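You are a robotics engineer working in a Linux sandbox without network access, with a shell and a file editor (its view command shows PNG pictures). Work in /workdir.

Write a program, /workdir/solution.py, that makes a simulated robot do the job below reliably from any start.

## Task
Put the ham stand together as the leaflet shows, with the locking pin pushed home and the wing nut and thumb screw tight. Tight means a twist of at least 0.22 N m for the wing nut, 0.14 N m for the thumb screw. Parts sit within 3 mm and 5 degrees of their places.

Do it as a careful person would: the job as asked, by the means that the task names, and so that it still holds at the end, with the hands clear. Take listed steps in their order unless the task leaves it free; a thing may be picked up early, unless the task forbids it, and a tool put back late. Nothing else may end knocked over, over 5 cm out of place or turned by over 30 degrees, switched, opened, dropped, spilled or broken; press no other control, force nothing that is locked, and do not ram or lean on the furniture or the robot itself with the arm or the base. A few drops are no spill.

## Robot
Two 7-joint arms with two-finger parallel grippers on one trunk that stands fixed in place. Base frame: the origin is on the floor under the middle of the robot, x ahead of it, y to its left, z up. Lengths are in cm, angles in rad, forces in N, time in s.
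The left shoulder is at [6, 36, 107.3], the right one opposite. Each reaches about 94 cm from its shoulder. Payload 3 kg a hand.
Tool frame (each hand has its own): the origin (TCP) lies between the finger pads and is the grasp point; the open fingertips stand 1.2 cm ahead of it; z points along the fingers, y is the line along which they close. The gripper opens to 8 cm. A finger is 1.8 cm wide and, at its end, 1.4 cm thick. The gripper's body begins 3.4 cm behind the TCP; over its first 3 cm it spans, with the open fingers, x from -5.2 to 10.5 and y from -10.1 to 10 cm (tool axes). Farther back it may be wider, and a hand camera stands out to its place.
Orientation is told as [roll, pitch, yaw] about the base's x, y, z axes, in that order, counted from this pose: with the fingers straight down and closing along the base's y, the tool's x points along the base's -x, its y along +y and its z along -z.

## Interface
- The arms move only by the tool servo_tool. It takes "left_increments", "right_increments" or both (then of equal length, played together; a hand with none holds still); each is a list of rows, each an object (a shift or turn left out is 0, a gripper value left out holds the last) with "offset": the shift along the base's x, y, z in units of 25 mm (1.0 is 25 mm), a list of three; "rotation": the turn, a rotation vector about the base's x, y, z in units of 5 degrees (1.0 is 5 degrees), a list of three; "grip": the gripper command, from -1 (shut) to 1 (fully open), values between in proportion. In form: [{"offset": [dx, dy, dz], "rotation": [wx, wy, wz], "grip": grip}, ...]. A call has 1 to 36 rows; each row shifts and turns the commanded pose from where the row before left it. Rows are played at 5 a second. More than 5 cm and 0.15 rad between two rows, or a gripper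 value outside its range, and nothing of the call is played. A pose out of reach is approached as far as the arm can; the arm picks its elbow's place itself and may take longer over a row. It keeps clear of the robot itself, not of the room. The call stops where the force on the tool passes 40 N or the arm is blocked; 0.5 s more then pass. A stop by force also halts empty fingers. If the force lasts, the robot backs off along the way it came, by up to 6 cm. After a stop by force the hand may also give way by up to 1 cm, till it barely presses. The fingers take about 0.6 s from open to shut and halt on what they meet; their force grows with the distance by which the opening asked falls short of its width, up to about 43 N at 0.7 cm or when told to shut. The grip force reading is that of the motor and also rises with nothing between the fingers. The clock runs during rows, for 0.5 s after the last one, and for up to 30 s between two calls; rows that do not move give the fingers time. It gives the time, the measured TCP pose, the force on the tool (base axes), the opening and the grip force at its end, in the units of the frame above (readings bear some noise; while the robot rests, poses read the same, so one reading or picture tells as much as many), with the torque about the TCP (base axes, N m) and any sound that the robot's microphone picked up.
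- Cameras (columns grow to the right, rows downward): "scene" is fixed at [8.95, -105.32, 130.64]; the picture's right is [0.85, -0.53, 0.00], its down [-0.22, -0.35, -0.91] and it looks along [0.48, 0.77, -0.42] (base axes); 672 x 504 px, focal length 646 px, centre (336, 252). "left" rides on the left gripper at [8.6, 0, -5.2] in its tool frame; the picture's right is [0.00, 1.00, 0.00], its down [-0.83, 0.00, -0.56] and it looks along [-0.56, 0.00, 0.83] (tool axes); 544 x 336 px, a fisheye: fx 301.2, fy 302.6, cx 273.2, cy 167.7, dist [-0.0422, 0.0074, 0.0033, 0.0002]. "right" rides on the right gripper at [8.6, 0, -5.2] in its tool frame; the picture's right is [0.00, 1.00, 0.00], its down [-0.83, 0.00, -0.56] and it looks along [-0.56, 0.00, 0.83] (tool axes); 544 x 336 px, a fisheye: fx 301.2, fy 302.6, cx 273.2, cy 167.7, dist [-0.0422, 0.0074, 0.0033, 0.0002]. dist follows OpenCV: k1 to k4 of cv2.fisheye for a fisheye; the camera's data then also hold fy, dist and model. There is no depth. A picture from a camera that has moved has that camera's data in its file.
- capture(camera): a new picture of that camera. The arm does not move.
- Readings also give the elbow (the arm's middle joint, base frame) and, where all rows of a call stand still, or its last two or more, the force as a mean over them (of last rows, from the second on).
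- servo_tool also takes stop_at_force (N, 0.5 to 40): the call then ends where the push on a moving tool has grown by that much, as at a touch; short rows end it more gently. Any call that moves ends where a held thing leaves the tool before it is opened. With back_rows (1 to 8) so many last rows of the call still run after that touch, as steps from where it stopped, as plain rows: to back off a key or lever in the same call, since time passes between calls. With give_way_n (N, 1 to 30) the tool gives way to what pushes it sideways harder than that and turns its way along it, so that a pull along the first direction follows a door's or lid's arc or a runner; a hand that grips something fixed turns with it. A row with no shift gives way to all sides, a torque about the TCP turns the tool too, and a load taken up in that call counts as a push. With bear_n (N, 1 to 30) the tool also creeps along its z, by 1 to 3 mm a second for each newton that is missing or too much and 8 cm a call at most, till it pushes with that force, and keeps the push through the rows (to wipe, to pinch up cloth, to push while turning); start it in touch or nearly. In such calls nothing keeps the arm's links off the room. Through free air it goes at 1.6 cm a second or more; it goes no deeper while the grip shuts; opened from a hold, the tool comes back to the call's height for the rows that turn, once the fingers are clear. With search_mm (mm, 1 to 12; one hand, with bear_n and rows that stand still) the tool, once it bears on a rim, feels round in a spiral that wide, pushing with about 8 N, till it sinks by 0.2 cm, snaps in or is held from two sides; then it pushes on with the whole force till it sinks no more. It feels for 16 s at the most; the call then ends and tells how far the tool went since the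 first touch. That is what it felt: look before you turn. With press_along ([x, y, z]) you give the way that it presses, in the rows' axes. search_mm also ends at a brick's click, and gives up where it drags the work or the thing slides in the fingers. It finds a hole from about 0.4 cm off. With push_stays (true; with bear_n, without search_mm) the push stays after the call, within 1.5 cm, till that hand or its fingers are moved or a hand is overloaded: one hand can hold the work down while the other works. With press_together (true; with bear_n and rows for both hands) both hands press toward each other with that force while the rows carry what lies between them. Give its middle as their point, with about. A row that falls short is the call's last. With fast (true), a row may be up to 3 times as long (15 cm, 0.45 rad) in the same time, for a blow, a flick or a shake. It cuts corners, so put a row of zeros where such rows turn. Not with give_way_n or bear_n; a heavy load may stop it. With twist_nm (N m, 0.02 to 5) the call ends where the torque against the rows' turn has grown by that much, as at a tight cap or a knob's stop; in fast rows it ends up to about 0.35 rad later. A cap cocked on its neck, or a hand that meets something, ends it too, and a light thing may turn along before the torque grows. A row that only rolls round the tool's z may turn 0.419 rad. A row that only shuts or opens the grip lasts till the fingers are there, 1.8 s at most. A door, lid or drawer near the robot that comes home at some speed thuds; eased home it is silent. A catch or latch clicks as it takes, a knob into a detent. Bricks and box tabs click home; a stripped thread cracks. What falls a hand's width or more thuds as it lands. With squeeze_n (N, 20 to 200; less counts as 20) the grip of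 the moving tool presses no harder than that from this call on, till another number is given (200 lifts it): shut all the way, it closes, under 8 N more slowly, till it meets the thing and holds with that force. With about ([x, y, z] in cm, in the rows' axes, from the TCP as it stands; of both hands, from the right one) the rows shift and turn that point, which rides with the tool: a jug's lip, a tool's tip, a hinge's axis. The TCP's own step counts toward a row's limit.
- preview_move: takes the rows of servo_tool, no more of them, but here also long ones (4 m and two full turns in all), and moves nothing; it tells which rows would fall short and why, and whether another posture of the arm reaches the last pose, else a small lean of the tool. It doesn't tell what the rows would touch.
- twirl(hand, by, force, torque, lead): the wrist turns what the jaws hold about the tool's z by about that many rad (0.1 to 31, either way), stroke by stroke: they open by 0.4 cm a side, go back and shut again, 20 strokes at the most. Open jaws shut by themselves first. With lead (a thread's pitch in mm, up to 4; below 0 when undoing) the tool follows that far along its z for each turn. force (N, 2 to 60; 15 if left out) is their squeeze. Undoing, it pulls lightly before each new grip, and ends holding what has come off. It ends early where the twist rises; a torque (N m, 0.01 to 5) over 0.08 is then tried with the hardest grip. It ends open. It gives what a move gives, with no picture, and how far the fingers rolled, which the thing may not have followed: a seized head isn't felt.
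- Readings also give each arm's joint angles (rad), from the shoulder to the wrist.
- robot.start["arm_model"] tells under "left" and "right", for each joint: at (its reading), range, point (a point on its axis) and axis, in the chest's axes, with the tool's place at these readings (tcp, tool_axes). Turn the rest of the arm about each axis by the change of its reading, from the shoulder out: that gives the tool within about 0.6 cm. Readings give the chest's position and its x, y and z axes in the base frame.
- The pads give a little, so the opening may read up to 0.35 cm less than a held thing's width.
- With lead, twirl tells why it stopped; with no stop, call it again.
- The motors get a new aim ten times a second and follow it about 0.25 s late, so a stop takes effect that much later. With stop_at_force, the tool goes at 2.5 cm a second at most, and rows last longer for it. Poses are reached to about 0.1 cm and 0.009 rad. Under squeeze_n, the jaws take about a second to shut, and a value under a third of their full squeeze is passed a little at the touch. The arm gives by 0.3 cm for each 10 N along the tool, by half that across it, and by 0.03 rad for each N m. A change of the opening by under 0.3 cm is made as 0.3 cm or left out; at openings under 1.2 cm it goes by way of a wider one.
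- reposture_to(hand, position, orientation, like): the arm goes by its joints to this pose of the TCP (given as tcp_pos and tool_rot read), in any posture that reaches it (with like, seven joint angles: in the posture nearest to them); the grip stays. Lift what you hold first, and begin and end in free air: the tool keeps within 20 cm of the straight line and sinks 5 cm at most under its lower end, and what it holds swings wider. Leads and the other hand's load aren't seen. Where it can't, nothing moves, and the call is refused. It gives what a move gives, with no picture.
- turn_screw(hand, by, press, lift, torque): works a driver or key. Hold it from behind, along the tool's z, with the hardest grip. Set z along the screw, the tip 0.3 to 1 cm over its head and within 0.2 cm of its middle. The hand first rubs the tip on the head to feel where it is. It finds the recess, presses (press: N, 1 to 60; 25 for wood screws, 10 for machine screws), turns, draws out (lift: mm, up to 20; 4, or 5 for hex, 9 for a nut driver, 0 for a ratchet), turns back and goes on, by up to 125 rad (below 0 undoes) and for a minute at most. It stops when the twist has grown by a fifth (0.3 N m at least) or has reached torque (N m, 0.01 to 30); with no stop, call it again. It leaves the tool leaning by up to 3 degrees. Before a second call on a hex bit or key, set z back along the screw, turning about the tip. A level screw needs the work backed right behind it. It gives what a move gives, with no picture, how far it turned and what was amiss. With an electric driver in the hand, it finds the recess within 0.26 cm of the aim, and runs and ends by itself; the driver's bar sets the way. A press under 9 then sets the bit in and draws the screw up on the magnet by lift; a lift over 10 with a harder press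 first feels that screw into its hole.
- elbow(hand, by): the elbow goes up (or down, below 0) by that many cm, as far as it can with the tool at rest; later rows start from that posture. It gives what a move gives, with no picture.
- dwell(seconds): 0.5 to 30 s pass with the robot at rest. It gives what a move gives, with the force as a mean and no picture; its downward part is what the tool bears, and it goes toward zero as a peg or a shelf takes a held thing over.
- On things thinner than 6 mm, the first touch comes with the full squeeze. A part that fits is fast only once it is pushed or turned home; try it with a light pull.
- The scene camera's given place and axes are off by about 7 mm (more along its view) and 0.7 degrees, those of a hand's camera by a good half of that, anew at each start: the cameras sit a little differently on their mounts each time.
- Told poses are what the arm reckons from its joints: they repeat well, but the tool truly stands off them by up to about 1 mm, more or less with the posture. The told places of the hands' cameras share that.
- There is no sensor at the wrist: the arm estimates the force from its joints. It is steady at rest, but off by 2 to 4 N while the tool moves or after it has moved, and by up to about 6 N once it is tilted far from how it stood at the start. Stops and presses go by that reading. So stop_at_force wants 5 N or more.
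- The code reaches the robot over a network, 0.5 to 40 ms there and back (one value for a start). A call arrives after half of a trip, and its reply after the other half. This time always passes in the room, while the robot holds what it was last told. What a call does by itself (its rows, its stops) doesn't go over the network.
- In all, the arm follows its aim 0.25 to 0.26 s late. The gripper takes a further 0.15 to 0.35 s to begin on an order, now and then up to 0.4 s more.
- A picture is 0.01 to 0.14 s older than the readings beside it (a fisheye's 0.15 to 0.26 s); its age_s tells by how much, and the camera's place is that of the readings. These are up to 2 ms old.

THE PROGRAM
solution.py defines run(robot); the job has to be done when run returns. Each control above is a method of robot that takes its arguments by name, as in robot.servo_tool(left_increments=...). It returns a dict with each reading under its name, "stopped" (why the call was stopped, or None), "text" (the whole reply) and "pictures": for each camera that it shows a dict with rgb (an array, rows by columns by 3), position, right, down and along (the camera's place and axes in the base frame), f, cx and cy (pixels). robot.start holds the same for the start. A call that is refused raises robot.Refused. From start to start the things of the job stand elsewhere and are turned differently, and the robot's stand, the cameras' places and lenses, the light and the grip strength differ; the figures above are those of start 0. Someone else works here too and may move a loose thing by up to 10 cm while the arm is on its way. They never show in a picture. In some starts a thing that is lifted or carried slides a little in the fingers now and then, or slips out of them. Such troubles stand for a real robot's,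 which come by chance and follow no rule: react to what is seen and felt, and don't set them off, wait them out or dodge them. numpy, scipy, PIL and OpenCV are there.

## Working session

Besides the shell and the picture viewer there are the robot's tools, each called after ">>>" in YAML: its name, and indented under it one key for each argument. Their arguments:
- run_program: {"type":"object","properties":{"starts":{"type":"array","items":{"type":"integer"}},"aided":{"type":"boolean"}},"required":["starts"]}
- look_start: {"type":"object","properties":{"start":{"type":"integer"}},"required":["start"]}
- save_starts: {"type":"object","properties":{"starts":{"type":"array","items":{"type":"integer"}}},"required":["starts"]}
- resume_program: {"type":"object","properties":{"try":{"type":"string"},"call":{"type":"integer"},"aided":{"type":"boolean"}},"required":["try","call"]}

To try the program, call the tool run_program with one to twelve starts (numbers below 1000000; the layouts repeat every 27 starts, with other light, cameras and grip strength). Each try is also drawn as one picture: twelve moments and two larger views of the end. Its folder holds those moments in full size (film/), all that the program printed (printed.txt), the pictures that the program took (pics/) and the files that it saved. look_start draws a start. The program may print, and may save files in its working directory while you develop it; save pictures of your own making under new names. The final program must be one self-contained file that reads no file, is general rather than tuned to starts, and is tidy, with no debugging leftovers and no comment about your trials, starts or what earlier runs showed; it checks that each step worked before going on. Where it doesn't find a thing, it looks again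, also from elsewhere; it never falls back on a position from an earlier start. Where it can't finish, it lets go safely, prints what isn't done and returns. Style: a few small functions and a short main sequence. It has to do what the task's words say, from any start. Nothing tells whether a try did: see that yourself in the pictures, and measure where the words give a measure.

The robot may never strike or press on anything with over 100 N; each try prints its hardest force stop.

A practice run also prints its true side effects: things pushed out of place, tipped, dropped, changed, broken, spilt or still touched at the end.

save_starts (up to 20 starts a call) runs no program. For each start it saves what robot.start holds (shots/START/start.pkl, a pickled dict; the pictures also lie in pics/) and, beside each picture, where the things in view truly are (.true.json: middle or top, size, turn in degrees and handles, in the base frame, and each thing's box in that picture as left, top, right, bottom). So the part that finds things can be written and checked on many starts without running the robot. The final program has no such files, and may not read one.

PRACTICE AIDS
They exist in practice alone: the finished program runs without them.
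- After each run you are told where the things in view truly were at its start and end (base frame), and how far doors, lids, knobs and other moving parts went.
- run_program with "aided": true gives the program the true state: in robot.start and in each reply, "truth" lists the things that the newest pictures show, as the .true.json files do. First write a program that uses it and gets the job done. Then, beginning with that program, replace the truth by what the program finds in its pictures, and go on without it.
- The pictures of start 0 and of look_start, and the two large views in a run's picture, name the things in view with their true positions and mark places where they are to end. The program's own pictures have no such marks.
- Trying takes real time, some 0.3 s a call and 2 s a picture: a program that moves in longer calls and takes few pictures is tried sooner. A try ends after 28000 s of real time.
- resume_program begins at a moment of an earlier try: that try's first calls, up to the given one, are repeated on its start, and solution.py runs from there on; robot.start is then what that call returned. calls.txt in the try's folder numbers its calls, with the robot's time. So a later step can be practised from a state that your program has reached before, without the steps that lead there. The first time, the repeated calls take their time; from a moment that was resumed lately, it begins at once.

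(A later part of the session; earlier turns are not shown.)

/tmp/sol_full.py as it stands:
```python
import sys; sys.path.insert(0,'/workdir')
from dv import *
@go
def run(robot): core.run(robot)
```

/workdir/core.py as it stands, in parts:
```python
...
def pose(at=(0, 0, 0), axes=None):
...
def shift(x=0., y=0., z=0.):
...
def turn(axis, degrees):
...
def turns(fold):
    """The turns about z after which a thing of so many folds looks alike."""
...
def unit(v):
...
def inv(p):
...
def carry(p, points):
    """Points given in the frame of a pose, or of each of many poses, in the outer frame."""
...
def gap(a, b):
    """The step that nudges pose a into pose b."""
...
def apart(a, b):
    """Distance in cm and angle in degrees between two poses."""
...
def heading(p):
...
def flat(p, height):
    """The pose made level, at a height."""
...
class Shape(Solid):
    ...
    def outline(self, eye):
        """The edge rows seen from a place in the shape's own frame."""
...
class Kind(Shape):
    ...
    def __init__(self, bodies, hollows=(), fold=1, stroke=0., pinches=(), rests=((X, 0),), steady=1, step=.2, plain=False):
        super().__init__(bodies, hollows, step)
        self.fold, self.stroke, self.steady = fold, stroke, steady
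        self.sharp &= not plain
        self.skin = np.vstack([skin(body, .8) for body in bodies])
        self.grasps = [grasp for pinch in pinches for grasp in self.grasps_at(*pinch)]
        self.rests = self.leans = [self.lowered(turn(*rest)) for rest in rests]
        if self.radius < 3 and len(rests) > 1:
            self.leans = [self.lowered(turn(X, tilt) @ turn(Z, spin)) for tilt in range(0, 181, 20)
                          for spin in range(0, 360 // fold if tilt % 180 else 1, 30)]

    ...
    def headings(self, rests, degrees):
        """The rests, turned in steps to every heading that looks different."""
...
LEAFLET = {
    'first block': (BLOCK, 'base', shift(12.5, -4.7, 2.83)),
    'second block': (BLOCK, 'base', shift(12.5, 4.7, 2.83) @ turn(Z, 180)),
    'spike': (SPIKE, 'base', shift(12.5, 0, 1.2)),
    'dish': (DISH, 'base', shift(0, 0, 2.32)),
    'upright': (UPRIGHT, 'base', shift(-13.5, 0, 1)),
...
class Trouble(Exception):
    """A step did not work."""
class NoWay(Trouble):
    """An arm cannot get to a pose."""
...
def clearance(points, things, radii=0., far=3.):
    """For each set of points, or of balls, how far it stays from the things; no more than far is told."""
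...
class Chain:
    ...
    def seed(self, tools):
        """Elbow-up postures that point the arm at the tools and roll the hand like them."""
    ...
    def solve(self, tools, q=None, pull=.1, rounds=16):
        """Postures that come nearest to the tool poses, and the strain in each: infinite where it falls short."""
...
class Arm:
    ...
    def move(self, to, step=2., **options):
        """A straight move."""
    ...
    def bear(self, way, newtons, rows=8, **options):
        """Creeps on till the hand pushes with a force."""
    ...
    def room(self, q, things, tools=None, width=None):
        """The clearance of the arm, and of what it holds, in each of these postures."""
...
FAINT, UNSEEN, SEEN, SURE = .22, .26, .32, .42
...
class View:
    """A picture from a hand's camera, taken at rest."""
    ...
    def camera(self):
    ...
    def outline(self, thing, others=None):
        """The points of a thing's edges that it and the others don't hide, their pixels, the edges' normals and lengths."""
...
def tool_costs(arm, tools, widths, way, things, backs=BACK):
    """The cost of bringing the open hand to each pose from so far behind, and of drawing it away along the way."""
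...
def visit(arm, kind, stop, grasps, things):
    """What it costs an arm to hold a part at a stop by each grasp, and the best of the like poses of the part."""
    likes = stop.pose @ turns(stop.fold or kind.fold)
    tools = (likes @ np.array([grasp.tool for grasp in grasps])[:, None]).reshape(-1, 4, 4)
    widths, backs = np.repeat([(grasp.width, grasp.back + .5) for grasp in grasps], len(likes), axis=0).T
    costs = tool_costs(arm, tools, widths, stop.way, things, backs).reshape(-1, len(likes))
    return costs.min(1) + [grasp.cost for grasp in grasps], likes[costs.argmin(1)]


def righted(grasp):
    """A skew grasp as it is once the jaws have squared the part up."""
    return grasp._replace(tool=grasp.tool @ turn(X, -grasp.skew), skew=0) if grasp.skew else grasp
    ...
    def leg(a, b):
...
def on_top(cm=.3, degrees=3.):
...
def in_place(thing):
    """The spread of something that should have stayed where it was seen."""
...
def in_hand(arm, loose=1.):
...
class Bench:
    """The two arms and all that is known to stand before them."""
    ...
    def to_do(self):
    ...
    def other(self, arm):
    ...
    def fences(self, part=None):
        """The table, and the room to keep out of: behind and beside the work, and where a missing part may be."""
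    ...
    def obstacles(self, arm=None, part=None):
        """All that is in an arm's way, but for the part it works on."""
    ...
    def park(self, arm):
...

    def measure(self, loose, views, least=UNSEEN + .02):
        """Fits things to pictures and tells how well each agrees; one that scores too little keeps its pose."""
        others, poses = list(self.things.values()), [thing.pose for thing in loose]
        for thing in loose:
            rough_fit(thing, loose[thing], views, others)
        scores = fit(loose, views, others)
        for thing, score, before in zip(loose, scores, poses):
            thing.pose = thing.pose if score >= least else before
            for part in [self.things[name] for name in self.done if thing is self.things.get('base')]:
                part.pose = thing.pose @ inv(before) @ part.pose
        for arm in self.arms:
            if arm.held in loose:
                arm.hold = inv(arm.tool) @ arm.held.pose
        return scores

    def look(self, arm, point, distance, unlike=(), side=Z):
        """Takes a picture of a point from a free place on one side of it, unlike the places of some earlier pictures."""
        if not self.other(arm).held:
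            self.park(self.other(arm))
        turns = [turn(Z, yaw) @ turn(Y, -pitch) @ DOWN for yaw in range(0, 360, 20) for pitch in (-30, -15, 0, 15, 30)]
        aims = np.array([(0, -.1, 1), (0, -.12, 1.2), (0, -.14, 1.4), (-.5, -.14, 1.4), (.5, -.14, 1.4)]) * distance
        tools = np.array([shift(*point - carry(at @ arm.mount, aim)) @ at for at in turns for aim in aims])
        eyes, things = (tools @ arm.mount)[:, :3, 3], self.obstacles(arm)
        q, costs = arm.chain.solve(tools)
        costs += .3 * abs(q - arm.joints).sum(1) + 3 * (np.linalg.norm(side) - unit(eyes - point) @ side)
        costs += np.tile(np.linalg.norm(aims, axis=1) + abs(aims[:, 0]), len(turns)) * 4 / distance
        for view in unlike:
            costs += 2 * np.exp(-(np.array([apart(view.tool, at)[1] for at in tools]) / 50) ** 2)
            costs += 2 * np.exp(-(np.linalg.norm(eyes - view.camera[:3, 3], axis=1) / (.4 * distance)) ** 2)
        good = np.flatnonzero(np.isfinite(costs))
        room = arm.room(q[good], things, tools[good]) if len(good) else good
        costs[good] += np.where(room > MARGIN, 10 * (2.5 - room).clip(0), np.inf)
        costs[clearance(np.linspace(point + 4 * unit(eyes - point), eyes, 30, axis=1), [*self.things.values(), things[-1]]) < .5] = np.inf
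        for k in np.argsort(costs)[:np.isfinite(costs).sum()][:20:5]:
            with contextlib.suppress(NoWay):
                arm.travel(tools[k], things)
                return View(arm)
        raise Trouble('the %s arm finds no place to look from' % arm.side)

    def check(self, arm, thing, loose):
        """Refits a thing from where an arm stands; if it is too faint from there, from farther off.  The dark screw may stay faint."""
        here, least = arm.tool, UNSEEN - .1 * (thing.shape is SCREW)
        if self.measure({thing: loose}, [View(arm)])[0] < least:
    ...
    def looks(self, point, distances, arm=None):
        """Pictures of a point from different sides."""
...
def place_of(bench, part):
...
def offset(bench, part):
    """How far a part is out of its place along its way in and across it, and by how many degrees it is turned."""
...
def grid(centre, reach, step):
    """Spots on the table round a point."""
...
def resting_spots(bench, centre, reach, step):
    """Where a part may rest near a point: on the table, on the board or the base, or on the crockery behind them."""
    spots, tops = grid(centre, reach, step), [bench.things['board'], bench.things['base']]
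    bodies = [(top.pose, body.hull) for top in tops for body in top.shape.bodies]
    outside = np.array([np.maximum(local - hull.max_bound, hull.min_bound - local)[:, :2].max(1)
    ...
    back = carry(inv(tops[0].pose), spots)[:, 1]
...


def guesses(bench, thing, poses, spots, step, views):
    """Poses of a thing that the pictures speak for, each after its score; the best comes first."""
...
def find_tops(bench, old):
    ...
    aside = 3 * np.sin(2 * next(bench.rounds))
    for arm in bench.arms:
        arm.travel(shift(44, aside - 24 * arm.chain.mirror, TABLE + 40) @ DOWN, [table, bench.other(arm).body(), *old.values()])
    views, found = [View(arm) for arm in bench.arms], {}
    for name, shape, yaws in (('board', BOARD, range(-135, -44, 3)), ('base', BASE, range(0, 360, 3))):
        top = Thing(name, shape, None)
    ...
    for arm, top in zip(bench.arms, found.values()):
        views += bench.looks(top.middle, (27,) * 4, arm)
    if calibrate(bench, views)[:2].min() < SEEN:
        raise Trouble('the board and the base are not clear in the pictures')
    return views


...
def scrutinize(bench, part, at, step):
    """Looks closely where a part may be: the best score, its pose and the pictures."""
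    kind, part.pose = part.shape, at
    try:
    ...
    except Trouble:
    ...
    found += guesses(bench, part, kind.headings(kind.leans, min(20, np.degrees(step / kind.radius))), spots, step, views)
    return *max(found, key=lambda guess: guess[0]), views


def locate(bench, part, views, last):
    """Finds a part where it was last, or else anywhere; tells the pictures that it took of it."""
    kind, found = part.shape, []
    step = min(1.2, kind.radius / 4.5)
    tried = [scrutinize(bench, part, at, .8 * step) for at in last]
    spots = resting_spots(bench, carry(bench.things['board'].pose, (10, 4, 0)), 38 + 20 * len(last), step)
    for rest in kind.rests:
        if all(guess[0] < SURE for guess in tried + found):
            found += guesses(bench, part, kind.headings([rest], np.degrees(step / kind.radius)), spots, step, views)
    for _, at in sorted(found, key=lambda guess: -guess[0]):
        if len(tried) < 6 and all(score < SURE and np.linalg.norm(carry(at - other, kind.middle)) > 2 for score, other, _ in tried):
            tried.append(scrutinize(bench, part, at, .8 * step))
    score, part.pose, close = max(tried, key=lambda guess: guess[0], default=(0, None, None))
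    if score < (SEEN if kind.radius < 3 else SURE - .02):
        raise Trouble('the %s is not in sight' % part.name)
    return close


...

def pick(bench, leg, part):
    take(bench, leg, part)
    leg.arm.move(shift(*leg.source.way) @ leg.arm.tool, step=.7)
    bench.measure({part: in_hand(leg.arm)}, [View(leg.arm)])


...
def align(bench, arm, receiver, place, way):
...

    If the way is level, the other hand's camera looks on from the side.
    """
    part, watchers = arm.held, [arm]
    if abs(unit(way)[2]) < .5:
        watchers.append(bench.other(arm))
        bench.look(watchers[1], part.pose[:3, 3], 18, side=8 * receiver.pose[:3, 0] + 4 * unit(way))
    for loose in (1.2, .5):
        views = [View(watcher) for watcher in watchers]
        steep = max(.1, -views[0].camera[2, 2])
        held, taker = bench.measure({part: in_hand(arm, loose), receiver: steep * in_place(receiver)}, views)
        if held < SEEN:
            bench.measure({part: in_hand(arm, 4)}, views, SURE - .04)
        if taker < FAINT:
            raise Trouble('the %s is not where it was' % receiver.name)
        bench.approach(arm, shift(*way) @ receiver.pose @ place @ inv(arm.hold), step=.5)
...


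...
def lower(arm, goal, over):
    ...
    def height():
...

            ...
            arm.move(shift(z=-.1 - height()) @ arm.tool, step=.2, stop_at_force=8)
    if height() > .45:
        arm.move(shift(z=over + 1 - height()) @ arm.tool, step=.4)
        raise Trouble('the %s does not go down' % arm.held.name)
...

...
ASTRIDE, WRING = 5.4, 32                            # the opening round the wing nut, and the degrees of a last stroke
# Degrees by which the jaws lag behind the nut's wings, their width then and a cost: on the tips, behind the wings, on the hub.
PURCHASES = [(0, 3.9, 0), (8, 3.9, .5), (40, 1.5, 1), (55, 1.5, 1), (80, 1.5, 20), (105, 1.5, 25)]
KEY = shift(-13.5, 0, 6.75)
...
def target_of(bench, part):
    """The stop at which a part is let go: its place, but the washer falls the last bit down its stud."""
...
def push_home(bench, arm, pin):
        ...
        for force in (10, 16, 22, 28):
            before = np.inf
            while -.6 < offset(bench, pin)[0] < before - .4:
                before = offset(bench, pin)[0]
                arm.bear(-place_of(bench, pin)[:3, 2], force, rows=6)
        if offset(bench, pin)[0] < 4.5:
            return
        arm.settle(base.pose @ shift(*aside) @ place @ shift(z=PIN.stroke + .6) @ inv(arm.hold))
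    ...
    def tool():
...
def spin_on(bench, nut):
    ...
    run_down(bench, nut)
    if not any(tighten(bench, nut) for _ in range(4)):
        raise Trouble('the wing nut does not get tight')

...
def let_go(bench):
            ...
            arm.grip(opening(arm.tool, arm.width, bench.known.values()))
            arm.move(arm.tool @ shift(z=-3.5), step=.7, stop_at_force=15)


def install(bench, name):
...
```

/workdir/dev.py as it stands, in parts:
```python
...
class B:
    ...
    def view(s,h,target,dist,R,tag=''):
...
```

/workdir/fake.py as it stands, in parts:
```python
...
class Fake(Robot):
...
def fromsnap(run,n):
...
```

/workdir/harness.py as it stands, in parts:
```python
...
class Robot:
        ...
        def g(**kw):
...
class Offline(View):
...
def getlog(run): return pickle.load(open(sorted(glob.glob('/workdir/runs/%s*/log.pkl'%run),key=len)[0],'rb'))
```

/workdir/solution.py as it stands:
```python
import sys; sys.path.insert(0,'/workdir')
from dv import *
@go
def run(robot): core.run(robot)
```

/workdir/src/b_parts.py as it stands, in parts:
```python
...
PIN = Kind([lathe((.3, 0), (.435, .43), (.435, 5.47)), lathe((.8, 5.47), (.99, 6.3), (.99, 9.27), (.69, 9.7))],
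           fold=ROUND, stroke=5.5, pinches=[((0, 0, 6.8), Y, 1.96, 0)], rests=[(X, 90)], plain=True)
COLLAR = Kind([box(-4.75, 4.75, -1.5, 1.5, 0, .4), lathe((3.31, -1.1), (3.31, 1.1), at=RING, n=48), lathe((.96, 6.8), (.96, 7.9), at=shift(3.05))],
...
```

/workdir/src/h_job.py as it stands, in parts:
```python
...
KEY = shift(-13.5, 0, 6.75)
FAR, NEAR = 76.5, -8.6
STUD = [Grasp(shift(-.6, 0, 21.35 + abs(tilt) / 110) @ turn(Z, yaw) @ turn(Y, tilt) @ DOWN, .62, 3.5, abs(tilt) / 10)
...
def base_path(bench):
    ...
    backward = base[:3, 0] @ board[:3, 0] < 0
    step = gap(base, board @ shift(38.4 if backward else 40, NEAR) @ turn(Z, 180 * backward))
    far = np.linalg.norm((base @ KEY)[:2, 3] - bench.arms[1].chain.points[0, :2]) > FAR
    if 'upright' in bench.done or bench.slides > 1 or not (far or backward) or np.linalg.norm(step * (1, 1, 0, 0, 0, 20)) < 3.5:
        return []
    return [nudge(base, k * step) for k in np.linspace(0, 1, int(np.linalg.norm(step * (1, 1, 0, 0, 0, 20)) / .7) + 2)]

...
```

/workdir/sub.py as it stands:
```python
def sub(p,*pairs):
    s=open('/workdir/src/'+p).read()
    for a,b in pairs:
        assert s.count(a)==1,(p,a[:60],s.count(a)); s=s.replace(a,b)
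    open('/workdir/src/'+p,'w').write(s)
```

```bash
cd /workdir && cp -r src /tmp/src_ctx10 && cat > /tmp/p.py <<'E'
from sub import sub
sub('b_parts.py',
("        if self.radius < 3 and len(rests) > 1:\n","        if self.radius < 4.8 and len(rests) > 1:\n"))
sub('e_plan.py',
("""    costs = tool_costs(arm, tools, widths, stop.way, things, backs).reshape(-1, len(likes))
""","""    costs = tool_costs(arm, tools, widths, stop.way, things, backs)
    good, sight = np.isfinite(costs), np.linspace(arm.mount[:3, 3], (3, 0, -1.8), 8)
    if good.any():
        costs[good] += 3 * (clearance(carry(shift(*stop.way) @ tools[good], sight), things, far=.7) < .7)
    costs = costs.reshape(-1, len(likes))
"""),
("""at a stop by each grasp, and the best""","""at a stop by each grasp, in its camera's sight, and the best"""))
sub('f_bench.py',
("""    def measure(self, loose""","""    def park_both(self):
        \"\"\"Parks the arms as far as they find a way, first the one that has come farther across.\"\"\"
        for arm in 2 * sorted(self.arms, key=lambda arm: -arm.chain.mirror * arm.tool[1, 3]):
            with contextlib.suppress(Trouble, KeyError):
                self.park(arm)

    def measure(self, loose"""),
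("raise Trouble('the %s arm finds no place to look from'","raise NoWay('the %s arm finds no place to look from'"),
("""    \"\"\"Where a part may rest near a point: on the table, on the board or the base, or on the crockery behind them.\"\"\"
    spots, tops = grid(centre, reach, step), [bench.things['board'], bench.things['base']]
""","""    \"\"\"Where a part may rest near a point and within reach: on the table, the board or the base, or on the crockery behind them.\"\"\"
    spots, tops = grid(centre, reach, step), [bench.things['board'], bench.things['base']]
    spots = spots[np.min([np.linalg.norm((spots - arm.chain.points[0])[:, :2], axis=1) for arm in bench.arms], 0) < 94]
"""),
("""        views += bench.looks(top.middle, (27,) * 4, arm)
""","""        views += bench.looks(top.middle, (27,) * 4, arm)
    if bench.done:
        bench.measure({found['base']: on_top(1, 2)}, views)
"""),
("""    \"\"\"Looks closely where a part may be: the best score, its pose and the pictures.\"\"\"
""","""    \"\"\"Looks closely where a part may be: the best score, which counts for less among the crockery, its pose and the pictures.\"\"\"
"""),
("""    return *max(found, key=lambda guess: guess[0]), views
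""","""    score, at = max(found, key=lambda guess: guess[0])
    return score - .08 * (carry(inv(bench.first[0]) @ at, kind.middle)[1] > 18), at, views
"""),
("""    \"\"\"Finds a part where it was last, or else anywhere; tells the pictures that it took of it.\"\"\"
    kind, found = part.shape, []
    step = min(1.2, kind.radius / 4.5)
    tried = [scrutinize(bench, part, at, .8 * step) for at in last]
    spots = resting_spots(bench, carry(bench.things['board'].pose, (10, 4, 0)), 38 + 20 * len(last), step)
    for rest in kind.rests:
        if all(guess[0] < SURE for guess in tried + found):
            found += guesses(bench, part, kind.headings([rest], np.degrees(step / kind.radius)), spots, step, views)
    for _, at in sorted(found, key=lambda guess: -guess[0]):
        if len(tried) < 6 and all(score < SURE and np.linalg.norm(carry(at - other, kind.middle)) > 2 for score, other, _ in tried):
            tried.append(scrutinize(bench, part, at, .8 * step))
    score, part.pose, close = max(tried, key=lambda guess: guess[0], default=(0, None, None))
    if score < (SEEN if kind.radius < 3 else SURE - .02):
        raise Trouble('the %s is not in sight' % part.name)
    return close
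""","""    \"\"\"Finds a part where it was last, or near there, or else anywhere in some pictures; tells those that it took of it.\"\"\"
    kind, step = part.shape, min(1.2, part.shape.radius / 4.5)
    tried = [scrutinize(bench, part, at, .8 * step) for at in last]
    areas = [(close, carry(at, kind.middle), 12, 3) for at, (_, _, close) in zip(last, tried)]
    for pictures, centre, reach, most in areas + [(views, carry(bench.things['board'].pose, (10, 4, 0)), 38 + 20 * len(last), 7)]:
        spots, found = resting_spots(bench, centre, reach, step), []
        for rest in kind.rests:
            if pictures and all(guess[0] < SURE for guess in tried + found):
                found += guesses(bench, part, kind.headings([rest], np.degrees(step / kind.radius)), spots, step, pictures)
        for _, at in sorted(found, key=lambda guess: -guess[0]):
            if len(tried) < most and all(score < SURE and np.linalg.norm(carry(at - other, kind.middle)) > 1.2 for score, other, _ in tried):
                tried.append(scrutinize(bench, part, at, .8 * step))
    score, at, close = max(tried, key=lambda guess: guess[0], default=(0, None, None))
    if score < (SEEN + .02 if kind.radius < 3 else SURE - .02):
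        part.pose = next(iter(last), None)
        raise Trouble('the %s is not in sight' % part.name)
    part.pose = at
    return close
"""))
sub('g_steps.py',
("""def pick(bench, leg, part):
""","""def refit_held(bench, arm, views):
    \"\"\"Refits the held part; it has slid in the jaws only if it then agrees clearly better with the pictures.\"\"\"
    shown = sum(view.outline(arm.held, bench.things.values())[3].sum() for view in views)
    best, = bench.measure({arm.held: in_hand(arm, .3)}, views)
    for loose in (1.2, 4):
        least = max(SEEN, best + .05 + 8 / (shown + 1))
        score, = bench.measure({arm.held: in_hand(arm, loose)}, views, least)
        best = score if score >= least else best


def pick(bench, leg, part):
"""),
("    bench.measure({part: in_hand(leg.arm)}, [View(leg.arm)])\n","    refit_held(bench, leg.arm, [View(leg.arm)])\n"),
("""    If the way is level, the other hand's camera looks on from the side.
""","""    If the way is level, the other hand's camera looks on from the side, where it has room.
"""),
("""        watchers.append(bench.other(arm))
        bench.look(watchers[1], part.pose[:3, 3], 18, side=8 * receiver.pose[:3, 0] + 4 * unit(way))
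    for loose in (1.2, .5):
        views = [View(watcher) for watcher in watchers]
        steep = max(.1, -views[0].camera[2, 2])
        held, taker = bench.measure({part: in_hand(arm, loose), receiver: steep * in_place(receiver)}, views)
        if held < SEEN:
            bench.measure({part: in_hand(arm, 4)}, views, SURE - .04)
        if taker < FAINT:
""","""        with contextlib.suppress(NoWay):
            watchers.append(bench.look(bench.other(arm), part.pose[:3, 3], 18, side=8 * receiver.pose[:3, 0] + 4 * unit(way)).arm)
    for _ in range(2):
        views = [View(watcher) for watcher in watchers]
        refit_held(bench, arm, views)
        steep = max(.1, -views[0].camera[2, 2])
        if bench.measure({receiver: steep * in_place(receiver)}, views)[0] < FAINT:
"""),
("""feeling round if it lands on a rim.\"\"\"""","""feeling round if it lands on a rim; once it is well in, it may fall the rest of the way.\"\"\""""),
("    if height() > .45:\n","    if height() > max(.45, .6 * over):\n"))
sub('h_job.py',
("""on the tips, behind the wings, on the hub.
PURCHASES = [(0, 3.9, 0), (8, 3.9, .5), (40, 1.5, 1), (55, 1.5, 1), (80, 1.5, 20), (105, 1.5, 25)]""",
"""behind the wings, on their tips, on the hub.
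PURCHASES = [(55, 1.5, 0), (42, 1.5, 0), (23, 3.7, 1), (16, 3.8, 2), (8, 3.9, 12), (80, 1.5, 25), (105, 1.5, 30)]"""),
("""            before = np.inf
            while -.6 < offset(bench, pin)[0] < before - .4:
                before = offset(bench, pin)[0]
                arm.bear(-place_of(bench, pin)[:3, 2], force, rows=6)
        if offset(bench, pin)[0] < 4.5:
""","""            left = [np.inf, offset(bench, pin)[0]]
            while -.6 < left[-1] < left[-2] - .3:
                arm.bear(-place_of(bench, pin)[:3, 2], force, rows=6)
                left.append(offset(bench, pin)[0])
            if left[-1] < (.4 if len(left) > 3 else .05):
                return
        if offset(bench, pin)[0] < 4.5:
"""),
("for _ in range(4)):\n        raise Trouble('the wing nut","for _ in range(6)):\n        raise Trouble('the wing nut"),
("""            arm.move(arm.tool @ shift(z=-3.5), step=.7, stop_at_force=15)
""","""            arm.move(arm.tool @ shift(z=-3.5), step=.7, stop_at_force=15)
    bench.park_both()
"""),
("""    for arm in bench.arms:
        with contextlib.suppress(Trouble, KeyError):
            bench.park(arm)
    print(""","""    bench.park_both()
    print("""))
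E
PYTHONPATH=. python /tmp/p.py && python build.py && cat x10.py && python -c "
from core import *
print([(k,round(v[0].radius,2),len(v[0].leans)) for k,v in LEAFLET.items()])"
```

```text
"which purchase for each heading of the nut"
from fake import *
import warnings; warnings.simplefilter('ignore')
class Stop_(Exception): pass
def strad(bench,arm,nut,first,w):
    spin=heading(inv(place_of(bench,nut))@nut.pose); y=first[:3,1]
    raise Stop_('%s%d/%d%.0s'%(arm.side[0],round((np.degrees(np.arctan2(y[1],y[0]))-spin+20)%180-20),round(np.degrees(np.arccos(min(1,-first[2,2])))),first[2,3]))
core.straddle=strad
for s in map(int,sys.argv[1:]):
    robot=Fake(s); b=Bench(robot); seed(b,s); b.fences()
    p=base_path(b)
    if p: b.things['base'].pose=p[-1]
    for n in list(LEAFLET)[:9]: b.things[n].pose=place_of(b,b.things[n])
    nut=b.things['wing nut']; out=[]; t=time.time()
    for spin in range(0,180,15):
        nut.pose=place_of(b,nut)@turn(Z,spin)
        try: tighten(b,nut)
        except Exception as e: out.append(str(e)[:14])
    print(s,'%.1fs'%((time.time()-t)/12),' '.join(out))
[('first block', np.float64(4.46), 98), ('second block', np.float64(4.46), 98), ('spike', np.float64(2.36), 10), ('dish', np.float64(6.29), 1), ('upright', np.float64(12.17), 4), ('pin', np.float64(4.9), 1), ('collar', np.float64(6.36), 5), ('washer', np.float64(1.24), 1), ('wing nut', np.float64(2.17), 50), ('thumb screw', np.float64(2.57), 10)]
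```

```bash
cd /workdir && export OMP_NUM_THREADS=1 && (timeout 560 python x10.py 3 10 23 2 > /tmp/o1.txt 2>&1 & timeout 560 python x10.py 6 12 1 0 > /tmp/o2.txt 2>&1; wait); cat /tmp/o1.txt /tmp/o2.txt
```

```text
3 3.2s r57/17 r55/12 r55/0 r42/0 r42/0 r42/0 r42/0 r23/0 r22/12 r15/12 r17/33 r56/17
10 3.2s l57/17 l55/12 r55/0 r42/0 r42/0 r42/0 r42/0 r23/0 l24/17 l15/12 l15/27 l56/17
23 2.9s l57/17 l55/12 r55/0 r42/0 r42/0 r42/0 r42/0 r23/0 l24/17 l17/17 l17/33 l56/17
2 2.7s r57/24 r55/12 r55/12 r42/12 r55/0 r55/0 r42/0 r23/0 r22/12 r15/12 r22/24 r24/24
6 3.2s r57/17 r55/12 r55/0 r42/0 r42/0 r42/0 r42/0 r23/0 l24/17 r15/12 r17/33 l56/17
12 3.0s l57/17 r55/12 r55/0 r42/0 r42/0 r42/0 r42/0 r23/0 l24/17 l17/17 l17/33 l56/17
1 3.3s r57/24 r55/12 r55/0 r42/0 r42/0 r42/0 r42/0 r23/0 r22/12 r15/12 r22/24 r24/24
0 3.9s l53/27 r55/12 r55/0 r42/0 r42/0 r42/0 r42/0 r23/0 r22/12 r15/12 l22/24 l24/24
```

```bash
cd /workdir && cat > x12.py <<'E'
"the pin step offline from a snapshot, with the base moved about"
from fake import *
import warnings; warnings.simplefilter('ignore')
core.rough_fit=lambda*a:0
_s=core.seize
def seize(b,arm,p,g): arm.robot.want=g.width; _s(b,arm,p,g); out.append('%s%s%.0f'%(p.name[:1],arm.side[0],np.degrees(np.arccos(-arm.tool[2,2].clip(-1,1)))))
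core.seize=seize
def bear(arm,way,n,**k):
    if arm.held and arm.held.shape is PIN: arm.move(shift(*way*offset(bench,arm.held)[0])@arm.tool)
Arm.bear=bear
for dx,dy,dyaw in eval(sys.argv[3]):
    robot,bench=fromsnap(sys.argv[1],int(sys.argv[2])); out=[]; t=time.time()
    B=bench.things['base'].pose; M=shift(dx,dy)@shift(*B[:3,3])@turn(Z,dyaw)@shift(*-B[:3,3])
    for n in ['base']+bench.done: bench.things[n].pose=M@bench.things[n].pose
    try:
        for n in bench.to_do()[:int(sys.argv[4])]: install(bench,n)
        bench.park_both()
    except Trouble as e: out.append('FAIL %s@%s'%(e,'/'.join(f.name for f in traceback.extract_tb(sys.exc_info()[2])[2:])))
    print(dx,dy,dyaw,'%.0fs'%(time.time()-t),*out,flush=True)
E
cat > /tmp/q.py <<'E'
import sys; sys.path.insert(0,'/workdir')
from fake import *
import importlib; core.fit=harness._fit
L=getlog('034_start111'); robot,bench=fromsnap('034_start111',608)
V=[Offline(l) for l in L if 563<l['n']<=572]; print(len(V))
part=bench.things.pop('wing nut'); kind=NUT; step=kind.radius/4.5; t=time.time()
spots=resting_spots(bench,(58.1,-.4,81),12,step)
for rest in kind.rests:
    print([(round(float(s),2),p[:3,3].round(1)) for s,p in guesses(bench,part,kind.headings([rest],np.degrees(step/kind.radius)),spots,step,V)[:2]],time.time()-t)
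E
export OMP_NUM_THREADS=1; (timeout 560 python x12.py 034_start110 285 "[(0,0,0),(0,0,4),(-1.5,0,7),(1,0,-3),(0,-1.5,0),(0,1.5,3),(-1.5,0,11)]" 1 > /tmp/o1.txt 2>&1 & timeout 500 python /tmp/q.py > /tmp/o2.txt 2>&1; wait); cat /tmp/o1.txt /tmp/o2.txt
```

```text
0 0 0 8s pr30
0 0 4 14s pr30
-1.5 0 7 7s pr30
1 0 -3 13s pr30
0 -1.5 0 8s pr30
0 1.5 3 13s pr30
-1.5 0 11 25s FAIL there is no way to grasp the pin and carry it to its place@lock/offer/fetch/make_room
3
[(0.21, array([57. ,  3.3, 81.3])), (0.21, array([56.2,  1.4, 80.9]))] 1.2963078022003174
[(0.57, array([56.7,  1.8, 80. ])), (0.19, array([58.8,  2. , 80. ]))] 2.4547789096832275
[(0.22, array([57. ,  2.4, 80.4])), (0.2, array([56.6,  3.5, 81.3]))] 3.7827489376068115
```

```bash
cd /workdir && export OMP_NUM_THREADS=1 && (timeout 560 python t15.py all 4 8 21 12 > /tmp/o1.txt 2>&1 & timeout 560 python t15.py all 22 24 19 6 > /tmp/o2.txt 2>&1; wait); cat /tmp/o1.txt /tmp/o2.txt; python smoke.py 0 | tail -3
```

```text
4 64s  fir:l0 sec:l15 spi:l0 dis:l1 upr:l15 pin:FAIL(there is no way to grasp the pin and car@lock/offer/fetch/make_room) col:l15 was:r1 win:l28(12)Tr50Wr12 thu:r1Tr200Wr0
8 63s  fir:r30(10) sec:l[upr]1l0r0 spi:r1 dis:r15 upr:l15 pin:l30(8)H0 col:r30 was:r0 win:l28(7)Tr80Wr0 thu:l23Tr200Wr0
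21 49s  fir:l30(8) sec:l0r0 spi:r15 dis:l1 upr:l0 pin:l30H0 col:l16 was:r0 win:l6(14)Tr80Wr0 thu:r1Tr200Wr0
12 74s  fir:l14(11)r15 sec:l45r0 spi:r15 dis:l15r0 upr:l7(13)r15 pin:l29H0 col:l30 was:r1 win:l2(7)l22Tr80Wl17 thu:r15Tr200Wr0
22 62s  SLIDE fir:l0 sec:l15 spi:l0 dis:l1 upr:l15 pin:r30H30 col:l15 was:r0 win:l13l7Tr50Wr0 thu:r0Tr200Wr0
24 55s  fir:l0(8)r15 sec:r45(36)r30 spi:r0 dis:r14 upr:l0 pin:l30(7)H0 col:r15 was:r0 win:r1Tr80Wr0 thu:r15Tr200Wr0
19 70s  SLIDE fir:l45(8) sec:l30(9)r0 spi:r15 dis:l0 upr:l7(11) pin:l30H0 col:l15 was:l0 win:l13(8)l22Tr80Wr0 thu:l15Tr200Wr0
6 79s  fir:r30(9) sec:l0r15 spi:r1 dis:r15 upr:l31l15(8)l30 pin:l30(8)H0 col:l30 was:r0 win:l13l22Tr80Wr0 thu:r0Tr200Wr0
432 The ham stand is together.
432 clock 0 real 53
```

```bash
cd /workdir && cat > x13.py <<'E'
"reversed base: cost of the pin's target against the base's pose"
from fake import *
import warnings; warnings.simplefilter('ignore')
for s in map(int,sys.argv[1:]):
    robot=Fake(s); b=Bench(robot); seed(b,s); b.fences(); board=flat(b.first[0],80.0)
    r=inv(board)@b.things['base'].pose; print(s,'start',r[:2,3].round(1),round(heading(r)-180)%360)
    for x in (35,37,38.4,40):
        row=''
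        for y in (-8.6,-7,-5):
            for yaw in (-12,-8,-4,0,4):
                b.things['base'].pose=board@shift(x,y)@turn(Z,180+yaw)
                for n in list(LEAFLET)[:5]: b.things[n].pose=place_of(b,b.things[n])
                pin=b.things['pin']; c,_=visit(b.arms[1],PIN,target_of(b,pin),PIN.grasps,b.obstacles(None,pin))
                row+='%4.0f'%c.min()
            row+=' |'
        print('  x %.1f'%x,row,flush=True)
E
export OMP_NUM_THREADS=1; (timeout 560 python x13.py 2 4 > /tmp/o1.txt 2>&1 & timeout 560 python x13.py 22 25 > /tmp/o2.txt 2>&1; wait); cat /tmp/o1.txt /tmp/o2.txt
```

```text
2 start [39.8  0.7] 2
  x 35.0    1   1   1   3 inf |   2   1  27 inf inf |  17 inf inf inf inf |
  x 37.0  inf   5   1   3 inf | inf   5  27 inf inf | inf inf inf inf inf |
  x 38.4    6   3   3   3 inf |  22   5  30 inf inf | inf inf inf inf inf |
  x 40.0  inf   3   3  21 inf | inf   5 inf inf inf | inf inf inf inf inf |
4 start [39.5 -6.5] 1
  x 35.0    1   1   1   3 inf |   2   1  27 inf inf |  17 inf inf inf inf |
  x 37.0  inf inf   1   3 inf | inf inf  27 inf inf | inf inf inf inf inf |
  x 38.4  inf inf   4   6 inf | inf  26 inf inf inf | inf inf inf inf inf |
  x 40.0  inf  21   3  21 inf | inf   7 inf inf inf | inf inf inf inf inf |
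22 start [40.3  2.1] 14
  x 35.0    1   2   1   3  15 |   2   2  27 inf  28 |  17 inf inf inf inf |
  x 37.0    1   1   1   3 inf |   2   1  27 inf inf |  17 inf inf inf inf |
  x 38.4   10   1   1   3 inf |  10   1  27 inf inf |  20 inf inf inf inf |
  x 40.0  inf  22   3   3 inf | inf   7  30 inf inf | inf inf inf inf inf |
25 start [40.9  5.5] 0
  x 35.0    1   1   1   3 inf |   1   1  27 inf inf |  17 inf inf inf inf |
  x 37.0    3   1   1   3 inf |   3   1  27 inf inf |  17 inf inf inf inf |
  x 38.4    3   3   1   3 inf |   3   5  27 inf inf | inf inf inf inf inf |
  x 40.0    3   3   3   6 inf |   3   5 inf inf inf | inf inf inf inf inf |
```

```bash
cd /workdir && cat > /tmp/p.py <<'E'
from sub import sub
sub('b_parts.py',
("pinches=[((0, 0, 6.8), Y, 1.96, 0)], rests","pinches=[((0, 0, 6.8), Y, 1.96, 0), ((0, 0, 8.7), Y, 1.96, 1)], rests"))
E
PYTHONPATH=. python /tmp/p.py && python build.py; export OMP_NUM_THREADS=1; (timeout 560 python x13.py 2 4 > /tmp/o1.txt 2>&1 & timeout 560 python x13.py 22 25 > /tmp/o2.txt 2>&1; wait); cat /tmp/o1.txt /tmp/o2.txt
```

```text
2 start [39.8  0.7] 2
  x 35.0    1   1   1   3 inf |   2   1  27 inf inf |  17 inf inf inf inf |
  x 37.0  inf   5   1   3  31 |  30   5  16 inf inf | inf inf inf inf inf |
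  x 38.4    6   3   3   3  11 |  12   5  10 inf inf |  26 inf inf inf inf |
  x 40.0  inf   3   3   9   9 | inf   5   9 inf  26 | inf inf inf inf inf |
4 start [39.5 -6.5] 1
  x 35.0    1   1   1   3 inf |   2   1  27 inf inf |  17 inf inf inf inf |
  x 37.0  inf inf   1   3 inf | inf inf  27 inf inf | inf inf inf inf inf |
  x 38.4  inf  22   4   6 inf | inf  12 inf inf inf | inf inf inf inf inf |
  x 40.0  inf  21   3  10 inf | inf   7 inf inf inf | inf inf inf inf inf |
22 start [40.3  2.1] 14
  x 35.0    1   2   1   3   6 |   2   2  27 inf  15 |  17 inf inf inf inf |
  x 37.0    1   1   1   3 inf |   2   1  27 inf inf |  17 inf inf inf inf |
  x 38.4   10   1   1   3 inf |  10   1  27 inf inf |  20 inf inf inf inf |
  x 40.0  inf  10   3   3 inf | inf   7  30 inf inf | inf inf inf inf inf |
25 start [40.9  5.5] 0
  x 35.0    1   1   1   3   9 |   1   1   9   9  10 |  10 inf inf inf inf |
  x 37.0    3   1   1   3   9 |   3   1   9   9   9 |   9 inf inf inf inf |
  x 38.4    3   3   1   3   9 |   3   5   9   9   9 |   9  16  26 inf inf |
  x 40.0    3   3   3   6   9 |   3   5   9   9   9 |  11  10  10 inf inf |
```

```bash
cd /workdir && cat > /tmp/q.py <<'E'
import sys; sys.path.insert(0,'/workdir')
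from fake import *
import warnings; warnings.simplefilter('ignore')
s=4
robot=Fake(s); b=Bench(robot); seed(b,s); b.fences(); board=flat(b.first[0],80.0); arm=b.arms[1]
print(arm.chain.low,arm.chain.high)
for y,yaw in ((-6.5,1),(-7,-4)):
    b.things['base'].pose=board@shift(39.5,y)@turn(Z,180+yaw)
    for n in list(LEAFLET)[:5]: b.things[n].pose=place_of(b,b.things[n])
    pin=b.things['pin']; st=target_of(b,pin); things=b.obstacles(None,pin)
    likes=st.pose@turns(12); tools=(likes@np.array([g.tool for g in PIN.grasps])[:,None]).reshape(-1,4,4)
    tools=tools[tools[:,2,2]<-.3]
    q,c=arm.chain.solve(tools); q2,c2=arm.chain.solve(shift(*st.way)@tools,q,pull=0,rounds=6)
    R=np.array([arm.room(q,[t],tools,2.8) for t in things]); names=[t.name+str(k) for k,t in enumerate(things)]
    seen=set()
    for k in np.argsort(-R.min(0)):
        key=(tuple(tools[k][:3,2].round(2)),tools[k][0,0]>0,tools[k][1,0]>0)
        if key in seen or R[:,k].min()<-1.5: continue
        seen.add(key)
        print(tools[k][:3,3].round(1),'z',tools[k][:3,2].round(2),'x',tools[k][:3,0].round(1),'%.1f %.1f'%(c[k],c2[k]),names[R[:,k].argmin()],R[:,k].min().round(1),q2[k].round(2))
        if len(seen)>22: break
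    print()
E
OMP_NUM_THREADS=1 python /tmp/q.py
```

```text
[-2.662 -1.628 -1.362  0.655 -1.962  0.324 -3.528] [2.662 1.628 1.362 2.887 1.962 2.974 1.957]
[ 67.1 -25.5  85.9] z [-0.49 -0.44 -0.75] x [ 0.9 -0.2 -0.4] 0.0 inf base0 0.4 [ 0.33  1.24 -0.19  0.65 -0.17  1.88 -2.81]
[ 65.2 -25.5  85.9] z [-0.49 -0.44 -0.75] x [-0.9  0.2  0.4] 0.0 0.9 upright9 0.2 [ 0.3   1.21 -0.09  0.68 -0.25  1.9   0.37]
[ 65.4 -25.6  85.8] z [-0.7  -0.37 -0.61] x [ 0.7 -0.3 -0.6] 0.2 inf base0 0.1 [ 0.33  1.27 -0.27  0.65 -0.02  2.07 -2.81]
[ 65.4 -25.6  85.8] z [-0.7  -0.37 -0.61] x [-0.7  0.3  0.6] 0.2 inf base0 0.1 [ 0.33  1.27 -0.27  0.65 -0.02  2.07  0.33]
[ 67.3 -25.9  85.9] z [-0.71 -0.01 -0.71] x [-0.7 -0.   0.7] 0.2 inf fence15 -0.0 [0.09 1.24 0.1  0.65 0.01 1.99 0.14]
[ 67.3 -25.9  85.9] z [-0.71 -0.01 -0.71] x [ 0.7  0.  -0.7] 0.2 inf fence15 -0.0 [ 0.09  1.24  0.1   0.65  0.01  1.99 -3.  ]
[ 67.1 -25.9  86. ] z [-0.5  -0.01 -0.87] x [ 0.9  0.  -0.5] 0.0 0.5 fence15 -0.0 [ 0.13  1.14  0.01  0.76  0.05  1.76 -3.03]
[ 65.5 -25.9  85.7] z [-0.87 -0.02 -0.5 ] x [-0.5 -0.   0.9] inf inf upright9 -0.1 [0.06 1.29 0.15 0.65 0.   2.23 0.17]
[ 66.8 -25.4  86. ] z [-0.25 -0.49 -0.84] x [-1.   0.1  0.2] 0.0 0.0 upright9 -0.3 [ 0.34  0.94 -0.11  1.17 -0.33  1.45  0.42]
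[ 66.8 -25.4  86. ] z [-0.25 -0.49 -0.84] x [ 1.  -0.1 -0.2] 0.0 0.0 upright9 -0.3 [ 0.34  0.94 -0.11  1.17 -0.34  1.45 -2.72]
[ 65.1 -25.9  85.8] z [-0.5  -0.01 -0.87] x [-0.9 -0.   0.5] 0.0 0.0 upright9 -1.1 [0.13 1.   0.01 1.02 0.05 1.64 0.11]
[ 66.9 -25.9  86.1] z [-0.26 -0.   -0.97] x [ 1.   0.  -0.3] 0.0 0.0 upright9 -1.3 [ 0.14  0.81  0.01  1.35  0.03  1.24 -3.03]
[ 66.9 -25.9  86.1] z [-0.26 -0.   -0.97] x [-1.  -0.   0.3] 0.0 0.0 upright9 -1.3 [0.14 0.82 0.01 1.35 0.03 1.24 0.11]
[ 63.9 -25.7  85.6] z [ 0.87 -0.23 -0.43] x [-0.5 -0.4 -0.7] inf inf base0 -1.4 [ 0.61  0.58 -0.4   1.99 -1.96  0.49  1.96]
[ 66.6 -25.1  85.7] z [ 0.02 -0.87 -0.5 ] x [1. 0. 0.] 0.2 0.2 fence11 -1.5 [ 0.56  0.97 -0.23  1.29 -0.76  1.43 -2.44]
[ 66.6 -25.1  85.7] z [ 0.02 -0.87 -0.5 ] x [-1. -0. -0.] 0.2 0.2 fence11 -1.5 [ 0.56  0.98 -0.23  1.29 -0.76  1.43  0.7 ]

[ 65.4 -26.   85.9] z [-0.53 -0.4  -0.75] x [ 0.8 -0.3 -0.4] 0.0 inf base0 0.4 [ 0.28  1.22 -0.1   0.65 -0.2   1.92 -2.73]
[ 65.6 -26.1  85.8] z [-0.73 -0.3  -0.61] x [ 0.7 -0.4 -0.6] 0.4 inf upright9 0.2 [ 0.28  1.26 -0.22  0.65 -0.02  2.09 -2.74]
[ 63.5 -25.9  85.9] z [-0.53 -0.4  -0.75] x [-0.8  0.3  0.4] 0.0 0.2 upright9 0.2 [ 0.28  1.09 -0.07  0.89 -0.22  1.83  0.45]
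[ 65.6 -26.1  85.8] z [-0.73 -0.3  -0.61] x [-0.7  0.4  0.6] 0.4 inf upright9 0.2 [ 0.28  1.26 -0.22  0.65 -0.02  2.09  0.4 ]
[ 65.2 -26.   86. ] z [-0.29 -0.46 -0.84] x [ 1.  -0.2 -0.2] 0.0 0.0 upright9 -0.2 [ 0.32  0.89 -0.1   1.25 -0.32  1.44 -2.65]
[ 65.2 -26.   86. ] z [-0.29 -0.46 -0.84] x [-1.   0.2  0.2] 0.0 0.0 upright9 -0.2 [ 0.32  0.89 -0.1   1.25 -0.31  1.44  0.49]
[ 63.9 -26.1  85.6] z [-0.88 -0.19 -0.43] x [-0.5  0.5  0.7] inf inf upright9 -0.9 [ 0.19  1.3  -0.08  0.65 -0.    2.31  0.5 ]
[ 63.2 -26.3  85.5] z [-0.5   0.03 -0.87] x [ 0.9 -0.1 -0.5] 0.0 0.0 fence15 -1.0 [ 0.1   0.9   0.02  1.21  0.08  1.55 -2.98]
[ 63.3 -26.3  85.5] z [-0.71  0.05 -0.71] x [ 0.7 -0.  -0.7] 0.0 inf fence15 -1.1 [ 0.07  1.23  0.06  0.65  0.08  2.02 -2.95]
[ 63.4 -26.3  85.8] z [-0.5   0.03 -0.87] x [-0.9  0.1  0.5] 0.0 0.0 upright9 -1.1 [0.1  0.9  0.02 1.2  0.08 1.56 0.17]
[ 63.5 -26.3  85.7] z [-0.71  0.05 -0.71] x [-0.7  0.   0.7] 0.0 inf fence15 -1.1 [0.07 1.23 0.07 0.65 0.08 2.02 0.2 ]
[ 63.4 -26.3  85.4] z [-0.86  0.06 -0.5 ] x [-0.5  0.   0.9] 0.6 inf fence15 -1.2 [-0.    1.29  0.23  0.65  0.01  2.21  0.26]
[ 65.2 -26.4  86.1] z [-0.26  0.02 -0.97] x [ 1.  -0.1 -0.3] 0.0 0.0 upright9 -1.3 [ 0.12  0.75  0.01  1.47  0.05  1.18 -2.97]
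[ 65.2 -26.4  86.1] z [-0.26  0.02 -0.97] x [-1.   0.1  0.3] 0.0 0.0 upright9 -1.3 [0.12 0.75 0.01 1.47 0.05 1.18 0.17]
[ 65.8 -26.2  85.6] z [-0.88 -0.19 -0.43] x [ 0.5 -0.5 -0.7] inf inf fence11 -1.4 [ 0.19  1.32 -0.09  0.65 -0.    2.32 -2.65]
[ 62.2 -26.   85.6] z [ 0.85 -0.31 -0.43] x [-0.5 -0.4 -0.7] inf inf base0 -1.4 [ 0.54  0.53 -0.31  2.07 -1.96  0.59  1.96]
[ 65.  -25.6  85.7] z [-0.06 -0.86 -0.5 ] x [ 1.  -0.1  0. ] 0.2 0.2 fence11 -1.5 [ 0.54  0.96 -0.22  1.32 -0.73  1.48 -2.4 ]
[ 65.  -25.6  85.7] z [-0.06 -0.86 -0.5 ] x [-1.   0.1 -0. ] 0.2 0.2 fence11 -1.5 [ 0.54  0.96 -0.22  1.31 -0.73  1.48  0.74]
```

```bash
cd /workdir && cat > /tmp/p.py <<'E'
from sub import sub
sub('h_job.py',
("FAR, NEAR = 76.5, -8.6","FAR, NEAR = 76.5, -9."),
("""    step = gap(base, board @ shift(38.4 if backward else 40, NEAR) @ turn(Z, 180 * backward))
    far = np.linalg.norm((base @ KEY)[:2, 3] - bench.arms[1].chain.points[0, :2]) > FAR
    if 'upright' in bench.done or bench.slides > 1 or not (far or backward) or np.linalg.norm(step * (1, 1, 0, 0, 0, 20)) < 3.5:
        return []
""","""    goal = board @ shift(38.4 if backward else 40, NEAR) @ turn(Z, 180 * backward)
    far, step = np.linalg.norm((base @ KEY)[:2, 3] - bench.arms[1].chain.points[0, :2]) > FAR, gap(base, goal)
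    if 'upright' in bench.done or bench.slides > 1 or not (far or backward) or apart(base @ KEY, goal @ KEY)[0] < 1.3:
        return []
"""))
E
PYTHONPATH=. python /tmp/p.py && python build.py; export OMP_NUM_THREADS=1; (timeout 560 python t15.py all 4 2 0 > /tmp/o1.txt 2>&1 & timeout 560 python t15.py all 25 19 > /tmp/o2.txt 2>&1;  python smoke.py 0 | tail -3; wait); cat /tmp/o1.txt /tmp/o2.txt
```

```text
432 The ham stand is together.
432 clock 0 real 53
4 57s  SLIDE fir:l0 sec:l15 spi:l0 dis:l1 upr:l15 pin:r30H30 col:l15 was:r1 win:l28(10)Tr50Wr12 thu:r1Tr200Wr0
2 77s  SLIDE fir:r15 sec:l30 spi:l1 dis:l1 upr:l15 pin:r30H30 col:l30 was:r0 win:SHOVEr25(12)l22Tr50Wr24 thu:r0Tr200Wr0
0 53s  fir:l15 sec:l15r0 spi:r1 dis:l0 upr:l0 pin:l30(10)H0 col:l0 was:r0 win:l28(8)Tr80Wr0 thu:l0Tr200Wr0
25 54s  SLIDE fir:r0 sec:l30 spi:l1 dis:r0 upr:l45 pin:r30H45 col:r0 was:r1 win:r43(8)Tr60Wr0 thu:r0Tr200Wr0
19 74s  SLIDE fir:l45(8) sec:l30(8)r0 spi:r15 dis:l0 upr:l7(11) pin:l30H0 col:l15 was:l0 win:l13(8)l22Tr80Wr0 thu:l15Tr200Wr0
```

```bash
cd /workdir && cat > solution.py <<'E'
import sys; sys.path.insert(0,'/workdir')
from dv import *
core.ATTEMPTS=3
@go
def run(robot): core.run(robot)
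E
cp solution.py /tmp/sol_full.py
```

```text
(no output)
```

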